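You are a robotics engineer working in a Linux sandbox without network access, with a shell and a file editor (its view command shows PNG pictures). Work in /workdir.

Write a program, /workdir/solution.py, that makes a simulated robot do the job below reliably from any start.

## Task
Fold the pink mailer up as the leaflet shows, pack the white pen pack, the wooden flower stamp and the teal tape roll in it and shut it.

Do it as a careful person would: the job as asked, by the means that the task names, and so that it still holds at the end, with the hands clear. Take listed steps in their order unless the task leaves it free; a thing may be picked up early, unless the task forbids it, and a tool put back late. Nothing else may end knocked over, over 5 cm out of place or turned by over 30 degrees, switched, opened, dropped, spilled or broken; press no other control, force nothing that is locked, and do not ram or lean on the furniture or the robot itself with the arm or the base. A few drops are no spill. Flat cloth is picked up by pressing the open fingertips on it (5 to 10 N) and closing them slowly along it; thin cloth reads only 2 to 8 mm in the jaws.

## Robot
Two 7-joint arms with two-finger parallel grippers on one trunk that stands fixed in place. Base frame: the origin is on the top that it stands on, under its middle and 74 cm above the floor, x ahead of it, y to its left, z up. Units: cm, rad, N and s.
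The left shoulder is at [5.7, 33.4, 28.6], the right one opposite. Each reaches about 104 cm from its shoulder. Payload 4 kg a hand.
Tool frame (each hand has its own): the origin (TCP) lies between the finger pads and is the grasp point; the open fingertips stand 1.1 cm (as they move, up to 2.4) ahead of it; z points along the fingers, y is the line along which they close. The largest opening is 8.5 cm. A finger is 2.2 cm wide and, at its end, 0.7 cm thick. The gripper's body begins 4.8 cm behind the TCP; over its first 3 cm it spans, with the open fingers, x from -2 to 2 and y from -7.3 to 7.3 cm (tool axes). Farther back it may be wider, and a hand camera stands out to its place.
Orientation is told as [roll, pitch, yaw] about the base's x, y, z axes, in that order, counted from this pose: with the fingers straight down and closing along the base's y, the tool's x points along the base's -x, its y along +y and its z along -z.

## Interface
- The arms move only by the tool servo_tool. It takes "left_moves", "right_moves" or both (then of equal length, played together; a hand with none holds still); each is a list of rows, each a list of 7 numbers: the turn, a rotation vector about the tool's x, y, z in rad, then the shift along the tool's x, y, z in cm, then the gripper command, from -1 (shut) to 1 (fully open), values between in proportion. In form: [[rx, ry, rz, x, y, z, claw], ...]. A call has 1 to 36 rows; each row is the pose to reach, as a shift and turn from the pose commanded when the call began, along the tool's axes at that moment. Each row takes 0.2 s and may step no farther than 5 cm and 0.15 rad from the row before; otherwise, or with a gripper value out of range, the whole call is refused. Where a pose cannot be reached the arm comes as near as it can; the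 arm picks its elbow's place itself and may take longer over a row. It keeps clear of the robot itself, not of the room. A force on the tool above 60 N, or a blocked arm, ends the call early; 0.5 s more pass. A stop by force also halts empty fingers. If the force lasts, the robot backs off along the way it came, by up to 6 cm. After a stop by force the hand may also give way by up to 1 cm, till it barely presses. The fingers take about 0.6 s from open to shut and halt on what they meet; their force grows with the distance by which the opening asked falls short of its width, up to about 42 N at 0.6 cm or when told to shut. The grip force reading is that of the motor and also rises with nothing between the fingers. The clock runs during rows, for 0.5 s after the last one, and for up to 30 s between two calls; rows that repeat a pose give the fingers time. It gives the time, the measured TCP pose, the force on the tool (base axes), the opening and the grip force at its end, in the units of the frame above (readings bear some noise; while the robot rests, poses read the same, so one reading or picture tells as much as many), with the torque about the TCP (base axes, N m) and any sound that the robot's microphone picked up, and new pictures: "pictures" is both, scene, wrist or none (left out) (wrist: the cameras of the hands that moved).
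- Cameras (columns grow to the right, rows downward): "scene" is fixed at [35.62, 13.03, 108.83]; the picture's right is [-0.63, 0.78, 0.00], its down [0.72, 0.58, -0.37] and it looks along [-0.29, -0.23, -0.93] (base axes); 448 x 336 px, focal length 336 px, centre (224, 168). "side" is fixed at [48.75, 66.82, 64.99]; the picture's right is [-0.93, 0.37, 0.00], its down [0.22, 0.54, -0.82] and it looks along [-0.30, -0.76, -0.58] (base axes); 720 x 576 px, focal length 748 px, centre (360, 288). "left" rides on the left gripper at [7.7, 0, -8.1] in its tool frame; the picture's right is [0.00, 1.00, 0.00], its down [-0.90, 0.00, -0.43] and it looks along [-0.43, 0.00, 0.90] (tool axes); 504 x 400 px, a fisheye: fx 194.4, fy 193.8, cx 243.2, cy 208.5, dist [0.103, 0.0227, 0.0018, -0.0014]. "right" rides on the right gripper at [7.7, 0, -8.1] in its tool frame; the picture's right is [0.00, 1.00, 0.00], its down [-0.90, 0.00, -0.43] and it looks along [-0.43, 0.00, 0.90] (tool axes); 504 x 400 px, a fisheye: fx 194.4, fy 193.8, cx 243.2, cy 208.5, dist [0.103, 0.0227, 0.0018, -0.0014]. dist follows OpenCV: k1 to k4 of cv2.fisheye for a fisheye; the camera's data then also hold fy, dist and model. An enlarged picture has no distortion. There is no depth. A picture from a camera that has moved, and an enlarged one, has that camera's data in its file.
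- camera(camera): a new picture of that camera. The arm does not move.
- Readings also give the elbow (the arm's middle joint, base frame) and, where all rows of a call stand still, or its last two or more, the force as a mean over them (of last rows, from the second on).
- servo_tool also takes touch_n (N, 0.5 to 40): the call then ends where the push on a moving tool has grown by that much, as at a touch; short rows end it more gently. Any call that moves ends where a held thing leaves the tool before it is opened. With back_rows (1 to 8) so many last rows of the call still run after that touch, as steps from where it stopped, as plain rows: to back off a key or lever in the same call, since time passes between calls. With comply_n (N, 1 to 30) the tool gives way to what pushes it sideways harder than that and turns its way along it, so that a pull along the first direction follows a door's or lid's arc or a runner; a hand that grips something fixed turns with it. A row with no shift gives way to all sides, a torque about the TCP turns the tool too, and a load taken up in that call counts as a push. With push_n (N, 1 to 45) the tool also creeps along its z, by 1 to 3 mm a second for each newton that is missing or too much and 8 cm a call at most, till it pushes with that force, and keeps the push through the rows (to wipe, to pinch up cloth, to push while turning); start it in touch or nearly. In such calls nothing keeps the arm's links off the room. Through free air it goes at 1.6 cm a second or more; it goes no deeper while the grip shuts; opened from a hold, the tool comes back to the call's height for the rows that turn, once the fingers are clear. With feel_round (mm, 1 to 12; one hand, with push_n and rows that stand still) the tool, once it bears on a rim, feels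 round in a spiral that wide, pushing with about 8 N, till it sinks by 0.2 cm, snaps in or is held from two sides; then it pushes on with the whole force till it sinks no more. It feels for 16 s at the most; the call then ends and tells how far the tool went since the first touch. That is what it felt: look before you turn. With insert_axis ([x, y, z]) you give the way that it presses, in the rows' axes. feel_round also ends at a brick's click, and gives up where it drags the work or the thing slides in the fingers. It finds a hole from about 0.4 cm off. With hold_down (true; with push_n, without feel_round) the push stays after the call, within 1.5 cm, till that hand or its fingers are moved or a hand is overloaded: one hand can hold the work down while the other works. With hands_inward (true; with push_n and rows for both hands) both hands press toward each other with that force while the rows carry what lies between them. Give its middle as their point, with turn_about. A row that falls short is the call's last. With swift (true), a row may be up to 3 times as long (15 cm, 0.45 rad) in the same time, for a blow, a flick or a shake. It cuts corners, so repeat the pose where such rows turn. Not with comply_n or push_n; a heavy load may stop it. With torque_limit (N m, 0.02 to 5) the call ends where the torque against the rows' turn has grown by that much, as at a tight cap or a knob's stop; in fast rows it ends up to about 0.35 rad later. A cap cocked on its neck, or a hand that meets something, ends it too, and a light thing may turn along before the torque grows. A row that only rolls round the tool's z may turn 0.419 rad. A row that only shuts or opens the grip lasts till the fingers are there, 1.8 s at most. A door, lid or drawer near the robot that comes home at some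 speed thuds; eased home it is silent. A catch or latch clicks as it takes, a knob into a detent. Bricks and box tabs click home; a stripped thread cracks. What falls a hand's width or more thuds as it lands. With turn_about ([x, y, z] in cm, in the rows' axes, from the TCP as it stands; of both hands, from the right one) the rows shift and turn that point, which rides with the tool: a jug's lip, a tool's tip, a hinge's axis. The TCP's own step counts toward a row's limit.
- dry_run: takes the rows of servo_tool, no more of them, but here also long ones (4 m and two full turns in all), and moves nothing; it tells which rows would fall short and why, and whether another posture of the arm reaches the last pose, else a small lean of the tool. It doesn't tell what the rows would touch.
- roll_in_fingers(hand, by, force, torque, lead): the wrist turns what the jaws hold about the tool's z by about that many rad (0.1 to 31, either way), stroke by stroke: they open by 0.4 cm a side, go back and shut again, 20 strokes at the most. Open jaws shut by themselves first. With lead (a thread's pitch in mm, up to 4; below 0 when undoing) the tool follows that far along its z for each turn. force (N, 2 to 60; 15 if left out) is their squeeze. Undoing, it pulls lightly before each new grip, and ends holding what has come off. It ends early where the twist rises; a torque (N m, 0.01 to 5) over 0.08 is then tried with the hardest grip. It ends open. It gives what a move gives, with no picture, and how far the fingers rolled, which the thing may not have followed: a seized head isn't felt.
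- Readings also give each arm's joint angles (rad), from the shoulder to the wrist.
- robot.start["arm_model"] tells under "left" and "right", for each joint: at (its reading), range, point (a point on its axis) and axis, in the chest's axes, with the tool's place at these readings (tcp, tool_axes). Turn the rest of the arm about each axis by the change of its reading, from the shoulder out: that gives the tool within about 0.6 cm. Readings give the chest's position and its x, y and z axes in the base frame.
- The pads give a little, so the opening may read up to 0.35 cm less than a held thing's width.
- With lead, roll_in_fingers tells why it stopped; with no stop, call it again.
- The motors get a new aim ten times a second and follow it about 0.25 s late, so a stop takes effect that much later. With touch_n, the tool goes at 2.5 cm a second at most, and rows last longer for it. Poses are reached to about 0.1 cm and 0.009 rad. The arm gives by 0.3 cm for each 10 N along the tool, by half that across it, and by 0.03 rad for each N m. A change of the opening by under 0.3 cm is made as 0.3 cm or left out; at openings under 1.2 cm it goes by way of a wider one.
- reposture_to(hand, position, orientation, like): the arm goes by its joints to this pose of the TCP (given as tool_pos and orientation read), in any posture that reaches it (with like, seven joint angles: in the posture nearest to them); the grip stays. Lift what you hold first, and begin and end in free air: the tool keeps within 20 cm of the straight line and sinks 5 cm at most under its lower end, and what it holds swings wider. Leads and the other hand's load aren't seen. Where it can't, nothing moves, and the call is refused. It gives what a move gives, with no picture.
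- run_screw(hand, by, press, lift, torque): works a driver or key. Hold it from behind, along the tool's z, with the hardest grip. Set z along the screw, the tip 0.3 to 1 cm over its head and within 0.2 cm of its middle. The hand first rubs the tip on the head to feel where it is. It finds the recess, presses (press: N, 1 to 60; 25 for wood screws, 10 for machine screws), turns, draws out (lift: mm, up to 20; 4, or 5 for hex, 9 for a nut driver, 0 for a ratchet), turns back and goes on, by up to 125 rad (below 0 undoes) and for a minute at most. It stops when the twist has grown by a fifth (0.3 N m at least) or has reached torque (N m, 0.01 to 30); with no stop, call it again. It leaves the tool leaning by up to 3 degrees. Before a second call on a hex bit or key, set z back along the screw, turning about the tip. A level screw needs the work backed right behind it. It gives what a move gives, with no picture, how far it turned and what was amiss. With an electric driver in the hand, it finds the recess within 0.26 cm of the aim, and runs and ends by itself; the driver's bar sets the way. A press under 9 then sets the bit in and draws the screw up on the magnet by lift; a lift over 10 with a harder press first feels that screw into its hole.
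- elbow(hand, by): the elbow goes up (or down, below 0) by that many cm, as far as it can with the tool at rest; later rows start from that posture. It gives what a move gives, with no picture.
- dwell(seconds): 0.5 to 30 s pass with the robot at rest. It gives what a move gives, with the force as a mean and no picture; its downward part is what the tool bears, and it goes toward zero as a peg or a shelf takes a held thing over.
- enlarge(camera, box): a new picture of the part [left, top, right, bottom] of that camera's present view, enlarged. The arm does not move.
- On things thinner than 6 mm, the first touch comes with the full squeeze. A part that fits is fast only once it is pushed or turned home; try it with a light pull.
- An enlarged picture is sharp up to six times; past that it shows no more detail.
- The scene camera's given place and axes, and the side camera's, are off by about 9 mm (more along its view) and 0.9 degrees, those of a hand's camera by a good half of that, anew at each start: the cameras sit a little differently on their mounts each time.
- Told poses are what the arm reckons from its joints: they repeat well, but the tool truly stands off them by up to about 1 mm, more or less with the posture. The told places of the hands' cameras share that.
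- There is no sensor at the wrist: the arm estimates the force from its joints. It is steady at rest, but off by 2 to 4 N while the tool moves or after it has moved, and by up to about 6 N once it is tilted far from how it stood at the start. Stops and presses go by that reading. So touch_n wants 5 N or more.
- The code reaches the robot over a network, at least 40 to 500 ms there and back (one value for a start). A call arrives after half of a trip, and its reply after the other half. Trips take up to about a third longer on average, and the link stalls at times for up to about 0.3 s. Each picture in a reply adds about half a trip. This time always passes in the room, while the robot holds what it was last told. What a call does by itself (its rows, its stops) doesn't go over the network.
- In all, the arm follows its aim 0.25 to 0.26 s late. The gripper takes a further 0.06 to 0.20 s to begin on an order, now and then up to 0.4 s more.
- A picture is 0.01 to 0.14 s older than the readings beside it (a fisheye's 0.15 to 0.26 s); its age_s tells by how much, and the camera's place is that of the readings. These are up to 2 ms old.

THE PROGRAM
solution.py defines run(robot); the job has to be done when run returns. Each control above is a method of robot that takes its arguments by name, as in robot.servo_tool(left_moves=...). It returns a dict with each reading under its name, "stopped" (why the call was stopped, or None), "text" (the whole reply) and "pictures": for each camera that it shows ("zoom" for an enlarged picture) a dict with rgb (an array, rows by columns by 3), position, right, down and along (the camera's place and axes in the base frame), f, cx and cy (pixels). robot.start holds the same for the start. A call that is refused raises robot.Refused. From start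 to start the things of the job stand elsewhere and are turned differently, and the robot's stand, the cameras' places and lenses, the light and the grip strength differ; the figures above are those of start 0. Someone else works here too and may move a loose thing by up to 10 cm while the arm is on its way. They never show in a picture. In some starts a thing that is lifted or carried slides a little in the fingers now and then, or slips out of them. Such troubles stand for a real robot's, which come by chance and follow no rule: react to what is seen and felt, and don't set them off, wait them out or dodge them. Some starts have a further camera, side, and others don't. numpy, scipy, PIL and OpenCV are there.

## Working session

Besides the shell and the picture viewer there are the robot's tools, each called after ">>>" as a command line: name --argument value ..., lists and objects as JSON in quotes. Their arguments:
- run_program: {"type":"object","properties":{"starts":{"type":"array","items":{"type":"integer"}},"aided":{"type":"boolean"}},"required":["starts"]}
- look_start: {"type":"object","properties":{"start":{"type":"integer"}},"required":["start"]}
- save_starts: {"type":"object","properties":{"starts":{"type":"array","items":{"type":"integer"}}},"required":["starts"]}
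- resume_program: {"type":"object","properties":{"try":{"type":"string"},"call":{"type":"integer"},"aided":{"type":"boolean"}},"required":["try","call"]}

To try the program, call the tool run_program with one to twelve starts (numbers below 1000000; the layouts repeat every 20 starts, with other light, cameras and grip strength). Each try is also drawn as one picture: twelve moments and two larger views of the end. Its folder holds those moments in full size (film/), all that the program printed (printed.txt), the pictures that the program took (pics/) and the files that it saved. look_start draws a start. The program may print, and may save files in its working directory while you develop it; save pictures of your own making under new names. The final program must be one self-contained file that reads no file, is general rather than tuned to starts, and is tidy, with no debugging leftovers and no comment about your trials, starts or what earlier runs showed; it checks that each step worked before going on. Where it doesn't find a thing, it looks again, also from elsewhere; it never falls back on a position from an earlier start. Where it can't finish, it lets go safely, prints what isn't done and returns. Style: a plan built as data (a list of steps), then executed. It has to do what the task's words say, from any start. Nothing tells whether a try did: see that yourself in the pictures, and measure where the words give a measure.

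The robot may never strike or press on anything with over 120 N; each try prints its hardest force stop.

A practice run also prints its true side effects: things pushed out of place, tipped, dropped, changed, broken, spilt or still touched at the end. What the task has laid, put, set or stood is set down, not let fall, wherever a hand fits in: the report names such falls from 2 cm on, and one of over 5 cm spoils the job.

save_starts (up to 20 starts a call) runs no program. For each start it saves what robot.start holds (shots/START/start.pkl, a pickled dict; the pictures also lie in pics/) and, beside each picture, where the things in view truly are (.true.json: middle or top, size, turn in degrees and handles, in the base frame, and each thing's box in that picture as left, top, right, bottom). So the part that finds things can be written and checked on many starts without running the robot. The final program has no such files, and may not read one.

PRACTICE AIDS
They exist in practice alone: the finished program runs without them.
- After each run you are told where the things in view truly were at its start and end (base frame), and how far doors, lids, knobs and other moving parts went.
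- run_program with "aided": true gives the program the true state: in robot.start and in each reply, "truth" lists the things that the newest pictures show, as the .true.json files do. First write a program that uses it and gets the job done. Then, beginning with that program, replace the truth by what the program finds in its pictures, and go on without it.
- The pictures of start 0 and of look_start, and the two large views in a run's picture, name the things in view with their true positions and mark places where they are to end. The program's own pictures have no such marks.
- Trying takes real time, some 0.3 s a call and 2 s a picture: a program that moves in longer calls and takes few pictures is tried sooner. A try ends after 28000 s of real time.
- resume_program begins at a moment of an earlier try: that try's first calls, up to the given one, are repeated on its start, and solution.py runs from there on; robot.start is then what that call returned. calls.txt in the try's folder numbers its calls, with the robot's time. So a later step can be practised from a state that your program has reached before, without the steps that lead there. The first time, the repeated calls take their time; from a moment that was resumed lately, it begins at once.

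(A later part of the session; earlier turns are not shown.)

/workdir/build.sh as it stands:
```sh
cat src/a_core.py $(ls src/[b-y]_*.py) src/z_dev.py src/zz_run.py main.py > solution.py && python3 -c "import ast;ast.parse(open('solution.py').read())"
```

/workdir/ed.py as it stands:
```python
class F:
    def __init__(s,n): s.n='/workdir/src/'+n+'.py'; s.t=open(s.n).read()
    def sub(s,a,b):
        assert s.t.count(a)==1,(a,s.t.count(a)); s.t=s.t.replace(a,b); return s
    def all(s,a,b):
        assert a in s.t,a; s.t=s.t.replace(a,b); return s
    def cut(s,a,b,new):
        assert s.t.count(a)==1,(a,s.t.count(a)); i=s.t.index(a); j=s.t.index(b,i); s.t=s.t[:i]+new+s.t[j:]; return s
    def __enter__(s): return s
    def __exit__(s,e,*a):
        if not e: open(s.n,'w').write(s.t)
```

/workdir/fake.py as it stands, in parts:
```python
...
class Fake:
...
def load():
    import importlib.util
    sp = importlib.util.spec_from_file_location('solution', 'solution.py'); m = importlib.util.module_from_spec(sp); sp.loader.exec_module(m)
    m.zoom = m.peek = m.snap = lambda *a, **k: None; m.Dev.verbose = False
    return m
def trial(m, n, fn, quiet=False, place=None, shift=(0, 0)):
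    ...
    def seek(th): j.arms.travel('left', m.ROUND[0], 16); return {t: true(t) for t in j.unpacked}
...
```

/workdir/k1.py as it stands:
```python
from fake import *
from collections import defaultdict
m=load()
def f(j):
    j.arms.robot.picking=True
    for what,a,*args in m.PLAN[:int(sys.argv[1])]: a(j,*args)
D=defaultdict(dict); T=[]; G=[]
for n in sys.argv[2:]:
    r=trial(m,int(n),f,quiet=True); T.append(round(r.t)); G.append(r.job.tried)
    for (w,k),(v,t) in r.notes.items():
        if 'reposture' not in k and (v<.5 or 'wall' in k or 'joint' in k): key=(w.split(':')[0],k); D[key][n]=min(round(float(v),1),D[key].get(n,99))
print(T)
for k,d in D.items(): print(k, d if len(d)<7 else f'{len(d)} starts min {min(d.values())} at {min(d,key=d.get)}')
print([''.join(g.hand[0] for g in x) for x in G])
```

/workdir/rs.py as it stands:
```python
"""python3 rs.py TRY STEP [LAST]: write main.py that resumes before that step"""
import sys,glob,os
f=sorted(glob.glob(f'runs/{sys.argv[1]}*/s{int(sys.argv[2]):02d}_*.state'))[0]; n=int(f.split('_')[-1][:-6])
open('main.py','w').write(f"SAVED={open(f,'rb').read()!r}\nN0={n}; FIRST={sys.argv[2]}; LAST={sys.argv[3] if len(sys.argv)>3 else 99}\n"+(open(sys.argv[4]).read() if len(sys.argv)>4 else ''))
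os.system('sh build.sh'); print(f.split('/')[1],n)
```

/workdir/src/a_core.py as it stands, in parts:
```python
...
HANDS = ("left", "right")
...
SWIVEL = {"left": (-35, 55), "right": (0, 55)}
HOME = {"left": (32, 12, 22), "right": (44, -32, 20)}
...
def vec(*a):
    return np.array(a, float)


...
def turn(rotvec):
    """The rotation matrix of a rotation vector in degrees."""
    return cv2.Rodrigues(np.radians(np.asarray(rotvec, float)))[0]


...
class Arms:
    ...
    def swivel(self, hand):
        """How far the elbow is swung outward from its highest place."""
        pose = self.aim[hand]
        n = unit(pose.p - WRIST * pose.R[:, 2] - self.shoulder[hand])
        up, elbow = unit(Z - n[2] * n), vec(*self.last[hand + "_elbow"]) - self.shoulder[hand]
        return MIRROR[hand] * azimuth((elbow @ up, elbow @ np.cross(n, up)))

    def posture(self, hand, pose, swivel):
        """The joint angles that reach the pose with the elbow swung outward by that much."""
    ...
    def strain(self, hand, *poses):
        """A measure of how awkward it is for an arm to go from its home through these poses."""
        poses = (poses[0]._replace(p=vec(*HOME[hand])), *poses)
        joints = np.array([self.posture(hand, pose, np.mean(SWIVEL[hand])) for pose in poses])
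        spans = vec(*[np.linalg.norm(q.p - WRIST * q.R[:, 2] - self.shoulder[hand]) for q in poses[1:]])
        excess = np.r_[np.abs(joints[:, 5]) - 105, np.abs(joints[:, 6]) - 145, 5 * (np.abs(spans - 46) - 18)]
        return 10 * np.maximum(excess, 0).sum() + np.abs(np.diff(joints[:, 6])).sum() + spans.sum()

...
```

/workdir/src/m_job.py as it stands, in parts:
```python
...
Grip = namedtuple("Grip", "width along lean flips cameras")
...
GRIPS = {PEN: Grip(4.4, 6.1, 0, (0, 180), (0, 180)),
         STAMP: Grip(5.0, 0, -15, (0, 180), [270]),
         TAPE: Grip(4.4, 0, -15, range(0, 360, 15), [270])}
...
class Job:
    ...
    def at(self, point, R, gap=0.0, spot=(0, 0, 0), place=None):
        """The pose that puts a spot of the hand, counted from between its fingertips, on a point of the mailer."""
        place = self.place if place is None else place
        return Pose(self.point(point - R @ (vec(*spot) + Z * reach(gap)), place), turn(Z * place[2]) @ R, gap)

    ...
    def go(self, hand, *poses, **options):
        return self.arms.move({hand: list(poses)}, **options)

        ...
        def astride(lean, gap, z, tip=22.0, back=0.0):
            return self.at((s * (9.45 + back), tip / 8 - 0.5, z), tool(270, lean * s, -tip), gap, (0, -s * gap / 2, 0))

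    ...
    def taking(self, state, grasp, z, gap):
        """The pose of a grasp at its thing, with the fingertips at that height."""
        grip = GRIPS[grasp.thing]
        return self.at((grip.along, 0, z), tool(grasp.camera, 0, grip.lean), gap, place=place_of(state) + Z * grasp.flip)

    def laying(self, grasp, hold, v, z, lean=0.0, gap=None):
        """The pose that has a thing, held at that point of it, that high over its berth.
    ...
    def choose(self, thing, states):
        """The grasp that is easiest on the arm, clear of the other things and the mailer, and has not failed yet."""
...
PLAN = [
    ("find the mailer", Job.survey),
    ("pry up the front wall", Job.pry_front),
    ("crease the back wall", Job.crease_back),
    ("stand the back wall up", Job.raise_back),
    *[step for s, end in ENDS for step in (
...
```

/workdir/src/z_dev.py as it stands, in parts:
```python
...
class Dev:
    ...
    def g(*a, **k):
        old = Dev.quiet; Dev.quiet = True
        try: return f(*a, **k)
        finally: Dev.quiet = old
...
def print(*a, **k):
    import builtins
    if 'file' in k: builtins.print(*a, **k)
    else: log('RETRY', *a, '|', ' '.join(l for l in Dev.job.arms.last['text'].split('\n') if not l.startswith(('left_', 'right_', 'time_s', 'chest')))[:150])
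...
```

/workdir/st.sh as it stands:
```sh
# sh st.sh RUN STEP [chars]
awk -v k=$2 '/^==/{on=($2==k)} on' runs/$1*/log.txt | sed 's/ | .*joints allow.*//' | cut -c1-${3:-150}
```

```bash
cd /workdir && cat > k3.py <<'E'
from fake import *
m=load()
def f(j):
    r=j.arms.robot; r.picking=True; r.check=lambda h:None
    for k,(what,a,*args) in enumerate(m.PLAN[:15]): a(j,*args)
    S=j.seek(m.PEN); out=''
    for th in [m.PEN]:
        st=S[th]; g=m.GRIPS[th]; out+=f"({st['x']:.0f},{st['y']:.0f},{st['yaw']%180:.0f})"
        for i in range(4):
            gr=j.choose(th,S); j.tried[gr]+=1000
            a,b=j.taking(st,gr,1.3,6.4),j.laying(gr,g.along*m.X,0,0)
            out+=f" | {gr.hand[0]}{gr.flip},{gr.camera} at({a.p[0]:.0f},{a.p[1]:.0f}) roll {j.arms.posture(gr.hand,b,0)[6]-j.arms.posture(gr.hand,a,0)[6]:.0f} s{j.arms.strain(gr.hand,a,b):.0f}"
    print(n,out)
for n in sys.argv[1:]: trial(m,int(n),f,quiet=True)
E
python3 k3.py 0 1 2 3 4 5 6 9 12 14 | cut -c1-150
```

```text
0 (5,20,2) | r180,0 at(11,20) roll 183 s263 | r0,0 at(-1,19) roll 16 s311 | r180,180 at(11,20) roll -177 s561 | r0,180 at(-1,19) roll 16 s703
1 (8,16,172) | r0,0 at(2,17) roll 23 s234 | r180,0 at(14,15) roll 189 s270 | r180,180 at(14,15) roll -171 s505 | l180,180 at(14,15) roll 70 s574
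2 (40,28,125) | l0,180 at(36,33) roll -41 s114 | r180,0 at(43,23) roll 212 s435 | l180,0 at(43,23) roll -206 s616 | r0,0 at(36,33) roll 41 s662
3 (1,19,2) | r180,0 at(7,19) roll 187 s273 | r0,0 at(-5,18) roll 20 s311 | r180,180 at(7,19) roll -173 s569 | r0,180 at(-5,18) roll 20 s711
4 (7,16,3) | r180,0 at(13,16) roll 179 s261 | r0,0 at(1,16) roll 13 s319 | r180,180 at(13,16) roll -181 s571 | l180,180 at(13,16) roll 83 s630
5 (8,14,8) | r180,0 at(14,15) roll 172 s254 | r0,0 at(2,13) roll 7 s371 | l180,180 at(14,15) roll -94 s528 | r180,180 at(14,15) roll -188 s611
6 (9,18,177) | r0,0 at(3,18) roll 17 s255 | r180,0 at(15,18) roll 183 s261 | r180,180 at(15,18) roll -177 s509 | l180,180 at(15,18) roll 70 s648
9 (8,17,177) | r0,0 at(1,17) roll 18 s254 | r180,0 at(14,17) roll 185 s265 | r180,180 at(14,17) roll -175 s514 | l180,180 at(14,17) roll 75 s636
12 (58,22,161) | l180,180 at(52,24) roll 6 s133 | l0,0 at(64,20) roll -173 s631 | l0,180 at(64,20) roll 187 s678 | r180,0 at(52,24) roll -10 s738
14 (7,19,170) | r0,0 at(1,20) roll 25 s235 | r180,0 at(13,18) roll 192 s271 | r180,180 at(13,18) roll -168 s506 | r0,180 at(1,20) roll 25 s710
```

```bash
cd /workdir && python3 - <<'E'
from ed import F
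with F('m_job') as f:
    f.sub('"thing hand flip camera")','"thing hand flip camera end")')
    f.sub('"width along lean flips cameras")','"width along lean flips cameras ends")')
    f.sub("Grip(4.4, 6.1, 0, (0, 180), (0, 180))","Grip(4.4, 6.1, 0, (0, 180), (0, 180), (1, -1))")
    f.sub("(0, 180), [270])","(0, 180), [270], [1])")
    f.sub("range(0, 360, 15), [270])","range(0, 360, 15), [270], [1])")
    f.sub("self.at((grip.along, 0, z), tool","self.at((grip.along * grasp.end, 0, z), tool")
    f.sub("turn(Y * berth.tilt)","turn(Y * berth.tilt * grasp.end)")
    f.sub("foot = vec(berth.u, v,","foot = vec(berth.u * grasp.end, v,")
    f.sub("self.laying(grasp, grip.along * X, 0, 0)","self.laying(grasp, grip.along * grasp.end * X, 0, 0)")
    f.sub("product(HANDS, grip.flips, grip.cameras))","product(HANDS, grip.flips, grip.cameras, grip.ends))")
E
sed -i 's/g.along\*m.X/g.along*gr.end*m.X/; s/{gr.camera} at/{gr.camera},{gr.end} at/' k3.py
sh build.sh; python3 k3.py 0 1 2 3 4 5 12 14 15 18| cut -c1-150; (python3 k2.py $(seq 0 19) > v/k2.txt &  python3 k1.py 30 $(seq 0 19) > v/k1.txt; wait); cat v/k2.txt v/k1.txt
```

```text
0 (5,20,2) | r180,0,1 at(11,20) roll 183 s263 | r180,0,-1 at(-1,19) roll 125 s297 | r0,0,-1 at(11,20) roll -68 s308 | r0,0,1 at(-1,19) roll 16 s311
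1 (8,16,172) | r0,0,-1 at(14,15) roll -62 s229 | r0,0,1 at(2,17) roll 23 s234 | r180,0,1 at(14,15) roll 189 s270 | r180,0,-1 at(2,17) roll 132 s305
2 (40,28,125) | l0,180,-1 at(43,23) roll -15 s114 | l0,180,1 at(36,33) roll -41 s114 | r0,0,-1 at(43,23) roll -39 s387 | r180,0,1 at(43,23) roll 212 s
3 (1,19,2) | r180,0,1 at(7,19) roll 187 s273 | r180,0,-1 at(-5,18) roll 130 s306 | r0,0,-1 at(7,19) roll -64 s307 | r0,0,1 at(-5,18) roll 20 s311
4 (7,16,3) | r180,0,1 at(13,16) roll 179 s261 | r180,0,-1 at(1,16) roll 123 s298 | r0,0,-1 at(13,16) roll -71 s316 | r0,0,1 at(1,16) roll 13 s319
5 (8,14,8) | r180,0,1 at(14,15) roll 172 s254 | r180,0,-1 at(2,13) roll 116 s294 | r0,0,-1 at(14,15) roll -78 s370 | r0,0,1 at(2,13) roll 7 s371
12 (58,22,161) | l180,180,1 at(52,24) roll 6 s133 | l180,180,-1 at(64,20) roll 19 s144 | l0,0,-1 at(52,24) roll -162 s588 | l0,180,-1 at(52,24) roll 1
14 (7,19,170) | r0,0,-1 at(13,18) roll -59 s230 | r0,0,1 at(1,20) roll 25 s235 | r180,0,1 at(13,18) roll 192 s271 | r180,0,-1 at(1,20) roll 135 s303
15 (39,28,140) | l0,180,1 at(34,31) roll -23 s94 | l0,180,-1 at(44,24) roll -1 s103 | r0,0,-1 at(44,24) roll -54 s454 | r180,0,1 at(44,24) roll 197 s4
18 (54,21,149) | l180,180,1 at(49,24) roll -6 s118 | l180,180,-1 at(59,18) roll 10 s128 | l0,0,-1 at(49,24) roll -174 s591 | r0,0,-1 at(49,24) roll 11
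('pack:1010 lay:1052', 'R.thing~mailer') 11 starts min 1.5 at 0
('pack:1010 lay:1052', 'R.knuckle~mailer') 16 starts min 0.8 at 0
('pack:1010 lay:1052', 'R.finger~mailer') {'0': 1.2, '3': 1.2, '8': 1.2}
('pack:1010 lay:1052', 'L.finger~mailer') 20 starts min 1.2 at 0
('pack:1010 lay:1052', 'L.knuckle~mailer') {'2': 1.1, '12': 0.8, '15': 0.8, '18': 0.8}
('pack:1010 lay:1052', 'L.thing~mailer') {'12': 1.5, '15': 1.5, '18': 1.5}
['rrl1', 'rll0', 'lll0', 'rrl1', 'rll1', 'rll1', 'rll0', 'rll1', 'rrl1', 'rll0', 'rll1', 'rll1', 'lll0', 'rll1', 'rll0', 'lll0', 'rll1', 'rll0', 'lll0', 'rll1']
[627, 611, 592, 606, 623, 623, 611, 623, 627, 612, 623, 623, 594, 623, 612, 592, 624, 613, 574, 623]
('pry_front', 'L.camera~R.knuckle') 20 starts min 0.1 at 0
('crease_back', 'L.body~R.knuckle') 20 starts min 0.3 at 0
('hold_front', 'R joint6') 18 starts min 4.9 at 1
('pry_front', 'L.camera~R.body') 9 starts min 0.4 at 2
('pry_front', 'R joint4') {'3': 0.2}
['rrl', 'rll', 'lll', 'rrl', 'rll', 'rll', 'rll', 'rll', 'rrl', 'rll', 'rll', 'rll', 'lll', 'rll', 'rll', 'lll', 'rll', 'rll', 'lll', 'rll']
```

```bash
cd /workdir && python3 - <<'E'
from ed import F
with F('a_core') as f:
    f.sub("""        excess = np.r_[np.abs(joints[:, 5]) - 105, np.abs(joints[:, 6]) - 145, 5 * (np.abs(spans - 46) - 18)]
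        return 10 * np.maximum(excess, 0).sum() + np.abs(np.diff(joints[:, 6])).sum() + spans.sum()
""","""        rolls = np.abs(np.diff(joints[:, 6]))
        excess = np.r_[np.abs(joints[:, 5]) - 105, np.abs(joints[:, 6]) - 145, 5 * (np.abs(spans - 46) - 18), rolls - 100]
        return 10 * np.maximum(excess, 0).sum() + rolls.sum() + spans.sum()
""")
E
sh build.sh; (python3 k2.py $(seq 0 19) > v/k2.txt &  python3 k1.py 30 $(seq 0 19) > v/k1.txt; wait); cat v/k2.txt; tail -n +7 v/k1.txt
```

```text
('pack:1011 lay:1053', 'R.thing~mailer') 8 starts min 1.5 at 0
('pack:1011 lay:1053', 'R.knuckle~mailer') 16 starts min 0.8 at 0
('pack:1011 lay:1053', 'R.finger~mailer') {'0': 1.2, '3': 1.2, '8': 1.2}
('pack:1011 lay:1053', 'L.finger~mailer') 20 starts min 1.2 at 0
('pack:1011 lay:1053', 'L.knuckle~mailer') {'2': 1.1, '12': 0.8, '15': 0.8, '18': 0.8}
('pack:1011 lay:1053', 'L.thing~mailer') {'12': 1.5, '15': 1.5, '18': 1.5}
['rrl1', 'rll0', 'lll0', 'rrl0', 'rll1', 'rll1', 'rll0', 'rll1', 'rrl1', 'rll0', 'rll1', 'rll1', 'lll0', 'rll0', 'rll0', 'lll0', 'rll1', 'rll0', 'lll0', 'rll0']
['rrl', 'rll', 'lll', 'rrl', 'rll', 'rll', 'rll', 'rll', 'rrl', 'rll', 'rll', 'rll', 'lll', 'rll', 'rll', 'lll', 'rll', 'rll', 'lll', 'rll']
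```

```bash
cd /workdir && cat > k3.py <<'E'
from fake import *
m=load()
def f(j):
    r=j.arms.robot; r.picking=True; r.check=lambda h:None
    for k,(what,a,*args) in enumerate(m.PLAN[:15]): a(j,*args)
    S=j.seek(m.PEN); th=m.PEN; st=S[th]; g=m.GRIPS[th]; print(n,f"({st['x']:.0f},{st['y']:.0f},{st['yaw']%180:.0f})")
    for i in range(5):
        gr=j.choose(th,S); j.tried[gr]+=1000
        a,b=j.taking(st,gr,1.3,6.4),j.laying(gr,g.along*gr.end*m.X,0,0); Q=(a._replace(p=m.vec(*m.HOME[gr.hand])),a,b)
        J=np.array([j.arms.posture(gr.hand,q,np.mean(m.SWIVEL[gr.hand])) for q in Q]).round()
        print(f"  {gr.hand[0]}{gr.flip},{gr.camera},{gr.end} at({a.p[0]:.0f},{a.p[1]:.0f}) j7 {J[:,6]} span {[round(np.linalg.norm(q.p-31*q.R[:,2]-j.arms.shoulder[gr.hand])) for q in Q[1:]]} s{j.arms.strain(gr.hand,a,b):.0f}")
for n in sys.argv[1:]: trial(m,int(n),f,quiet=True)
E
python3 k3.py 0 5 8
```

```text
0 (5,20,2)
  r180,0,1 at(11,20) j7 [ -29. -110.  -12.] span [54, 30] s263
  r0,0,-1 at(11,20) j7 [151.  70.  -6.] span [54, 32] s308
  r0,0,1 at(-1,19) j7 [151.  57. -12.] span [53, 30] s311
  r180,0,-1 at(-1,19) j7 [ -29. -123.   -6.] span [53, 32] s469
  r180,180,1 at(11,20) j7 [151.  70. 168.] span [54, 30] s561
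5 (8,14,8)
  r180,0,1 at(14,15) j7 [ -23. -105.  -12.] span [49, 30] s254
  r0,0,-1 at(14,15) j7 [157.  75.  -6.] span [49, 32] s370
  r0,0,1 at(2,13) j7 [157.  58. -12.] span [47, 30] s371
  r180,0,-1 at(2,13) j7 [ -23. -122.   -6.] span [47, 32] s451
  l180,180,1 at(14,15) j7 [122.  18.   3.] span [21, 51] s571
8 (2,18,5)
  r180,0,1 at(8,19) j7 [ -26. -112.  -12.] span [52, 30] s268
  r0,0,-1 at(8,19) j7 [154.  68.  -6.] span [52, 32] s340
  r0,0,1 at(-4,17) j7 [154.  55. -12.] span [52, 30] s343
  r180,0,-1 at(-4,17) j7 [ -26. -125.   -6.] span [52, 32] s495
  r180,180,1 at(8,19) j7 [154.  68. 168.] span [52, 30] s596
```

```bash
cd /workdir && python3 - <<'E'
from ed import F
with F('a_core') as f:
    f.sub("if abs(roll) > 120 or abs(roll) > 35 and not laden and not low < self.swivel(hand) + 0.42 * roll < high:","if not laden and abs(roll) > (120 if low < self.swivel(hand) + 0.42 * roll < high else 35):")
    f.sub("A turn of the wrist that would swing the elbow too far is made by the joints, at the hand's home.","An empty hand makes a turn that would swing the elbow too far by the joints, at its home.")
E
sh build.sh; (python3 k2.py $(seq 0 19) > v/k2.txt &  python3 k1.py 30 $(seq 0 19) > v/k1.txt; wait); cat v/k2.txt; tail -n +7 v/k1.txt; python3 rs.py 059_start301 8 8
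```

```text
('pack:1011 lay:1053', 'R.thing~mailer') 8 starts min 0.7 at 5
('pack:1011 lay:1053', 'R.knuckle~mailer') 16 starts min 0.8 at 0
('pack:1012', 'R~wall') 8 starts min 5.4 at 10
('pack:1011 pick:1019', 'R~wall') {'0': 5.5, '8': 5.6}
('pick:1019 reposture:215', 'R~wall') {'0': 5.5, '8': 5.6}
('pack:1011 lay:1053', 'R.finger~mailer') {'0': 1.2, '3': 1.2, '8': 1.2}
('pack:1011 lay:1053', 'L.finger~mailer') 20 starts min 1.2 at 0
('pack:1011 lay:1053', 'L.knuckle~mailer') {'2': 1.1, '12': 0.8, '15': 0.8, '18': 0.8}
('pack:1011 lay:1053', 'L.thing~mailer') {'12': 1.5, '15': 1.5, '18': 1.5}
['rrl0', 'rll0', 'lll0', 'rrl0', 'rll0', 'rll0', 'rll0', 'rll0', 'rrl0', 'rll0', 'rll0', 'rll0', 'lll0', 'rll0', 'rll0', 'lll0', 'rll0', 'rll0', 'lll0', 'rll0']
('pry_front', 'R joint4') {'3': 0.2}
('fold_wing', 'R~wall') {'4': 5.5, '5': 5.7, '7': 5.6, '10': 5.4, '11': 5.6, '16': 5.4}
['rrl', 'rll', 'lll', 'rrl', 'rll', 'rll', 'rll', 'rll', 'rrl', 'rll', 'rll', 'rll', 'lll', 'rll', 'rll', 'lll', 'rll', 'rll', 'lll', 'rll']
059_start301 137
```

>>> resume_program --try "059_start301" --call 137 --aided true

```text
start 301: the program ran to its end; ended at 284 s after 26 calls; force stops 0; side effects: mailer front is still touched; picture: runs/061_start301/film.png
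truly, at the start (base frame, cm): pink mailer middle [24.4, -22.8, 0.2], turned 100.0 degrees; white pen pack middle [8.0, 16.2, 1.8], turned 82.0 degrees; pink mailer inside top [24.0, -22.9, 0.3], turned 100.0 degrees; wooden flower stamp middle [20.4, 12.4, 1.8], turned 172.0 degrees; teal tape roll middle [28.5, 14.7, 1.7], turned 82.0 degrees; pink mailer left front ear middle [34.9, -32.4, 0.2], turned to -0.0 degrees (shut 90.0, open 0.0); pink mailer front wall middle [33.1, -21.3, 0.2], turned to -0.0 degrees (shut 90.0, open 0.0); pink mailer left outer wall middle [26.7, -35.6, 0.2], turned to -0.0 degrees (shut 90.0, open 0.0); pink mailer right front ear middle [31.0, -10.2, 0.2], turned to -0.0 degrees (shut 90.0, open 0.0); pink mailer left wall top middle [27.4, -39.5, 0.2], turned to 0.0 degrees (shut 90.0, open 0.0); pink mailer left inner wall middle [28.0, -43.4, 0.2], turned to 0.0 degrees (shut 90.0, open 0.0); pink mailer right inner wall middle [20.8, -2.2, 0.2], turned to 0.0 degrees (shut 90.0, open 0.0); pink mailer right wall top middle [21.5, -6.1, 0.2], turned to 0.0 degrees (shut 90.0, open 0.0); order board middle [15.9, 15.1, 0.5], turned 82.0 degrees; pink mailer right outer wall middle [22.2, -10.0, 0.2], turned to -0.0 degrees (shut 90.0, open 0.0); pink mailer left back ear middle [17.9, -35.4, 0.2], turned to 0.0 degrees (shut 90.0, open 0.0)
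truly, at the end (base frame, cm): pink mailer middle [27.5, -19.8, 0.2], turned 77.0 degrees; white pen pack middle [8.0, 16.2, 1.8], turned 82.0 degrees; pink mailer inside top [27.2, -19.7, 0.3], turned 77.0 degrees; wooden flower stamp middle [20.4, 12.4, 1.8], turned 172.0 degrees; teal tape roll middle [28.5, 14.7, 1.7], turned 82.0 degrees; pink mailer right lid wing middle [24.6, -8.0, 12.4], turned to 0.2 degrees (shut 90.0, open 0.0); pink mailer right wall top middle [29.5, -11.0, 7.5], turned to 82.8 degrees (shut 90.0, open 0.0); pink mailer left front ear middle [30.1, -31.9, 3.7], turned to -0.0 degrees (shut 90.0, open 0.0); pink mailer front wall middle [32.6, -20.9, 3.8], turned to 90.3 degrees (shut 90.0, open 0.0); pink mailer right inner wall middle [29.4, -11.4, 4.0], turned to 96.6 degrees (shut 90.0, open 0.0); pink mailer right outer wall middle [29.6, -10.7, 3.8], turned to 89.7 degrees (shut 90.0, open 0.0); pink mailer right back ear middle [26.6, -10.4, 3.7], turned to 89.5 degrees (shut 90.0, open 0.0); pink mailer right front ear middle [32.3, -11.6, 3.7], turned to 89.5 degrees (shut 90.0, open 0.0); pink mailer lid middle [22.3, -18.6, 12.4], turned to 0.9 degrees (shut 90.0, open 0.0); pink mailer left outer wall middle [24.7, -32.5, 0.2], turned to 0.6 degrees (shut 90.0, open 0.0); pink mailer left back ear middle [19.4, -29.5, 3.6], turned to -14.6 degrees (shut 90.0, open 0.0)
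truly, parts that move: pink mailer left front ear turns from 90 (shut) to 0 (open) degrees: -0 at the start, -0.1 to -0 on the way, -0 at the end; pink mailer front wall turns from 90 (shut) to 0 (open) degrees: -0 at the start, -0 to 90.3 on the way, 90.3 at the end; pink mailer left outer wall turns from 90 (shut) to 0 (open) degrees: -0 at the start, -0 to 3 on the way, 0.6 at the end; pink mailer right front ear turns from 90 (shut) to 0 (open) degrees: -0 at the start, -0 to 92.4 on the way, 89.5 at the end; pink mailer left wall top turns from 90 (shut) to 0 (open) degrees: 0 at the start, 0 to 3.7 on the way, 1.2 at the end; pink mailer left inner wall turns from 90 (shut) to 0 (open) degrees: 0 at the start, 0 to 0 on the way, 0 at the end; pink mailer right inner wall turns from 90 (shut) to 0 (open) degrees: 0 at the start, 0 to 109.6 on the way, 96.6 at the end; pink mailer right wall top turns from 90 (shut) to 0 (open) degrees: 0 at the start, 0 to 94.3 on the way, 82.8 at the end
```

```bash
cd /workdir && sh st.sh 061 8 130 | tail -12; python3 rs.py 059_start302 13 21
```

```text
#149 268s L(11.0,-0.5,8.7|7.3) F(0,-0,-2) d(-0.1,0.0,-1|0) rbe=90 riw=7 row=90 rwt=9
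#150 270s L(7.0,-0.5,5.8|7.4) F(-1,-1,1) d(-0.1,0.0,-1|0) l=2 rbe=91 riw=12 rwt=67 lbe-
#151 272s L(7.0,-0.5,5.0|6.4) F(-2,-3,0) d(-0.1,0.0,-1|0) rbe=90 riw=9 rwt=89
#152 273s L(7.2,0.0,4.3|5.2) F(-2,-2,1) d(-0.1,0.1,0|0) rbe=89 riw=27 row=89 rwt=94
#153 274s L(7.7,0.7,3.5|3.6) F(-2,-1,2) d(-0.2,0.0,0|0) riw=50 l-
#154 275s L(8.1,1.5,2.9|3.0) F(-2,-0,-0) d(-0.1,0.0,0|0) rbe=90 rfe=89 riw=64
#155 276s L(8.1,2.2,2.2|2.8) F(-1,-2,5) d(-0.1,0.0,-1|0) bw=85 lbe=-15 riw=70
#156 279s L(9.0,2.3,2.6|0.9) F(-2,-3,-5) d(0.0,0.1,0|1) bw=84 rfe=90 riw=110 row=90 rwt=70
#157 280s L(8.9,2.2,2.1|1.0) F(2,1,17) d(-0.1,0.0,-0|0) bw=85 riw=98 rwt=82 >> heard: click
#158 282s L(9.0,2.3,2.2|3.0) F(-2,-1,-1) d(-0.1,-0.1,-1|0) bw=88 riw=97 rwt=83
#159 283s L(9.0,2.2,10.3|3.0) F(-1,-0,-1) d(-0.1,0.0,-1|0) bw-
  see#163 n=395 2.4s err(-0.01,0.01,0.3) rfe=94~4/90 row=88~0/90
059_start302 196
```

```bash
cd /workdir && python3 - <<'E'
from ed import F
with F('m_job') as f:
    f.sub("""        self.go(hand, astride(0, 1, 2.2)._replace(gap=3))
""","""        self.go(hand, *[astride(0, 1, z)._replace(gap=1.6) for z in (1.2, 1.0, 0.8)])
        self.go(hand, astride(0, 1, 2.2)._replace(gap=3))
""")
E
: > main.py; sh build.sh
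```

```text
(no output)
```

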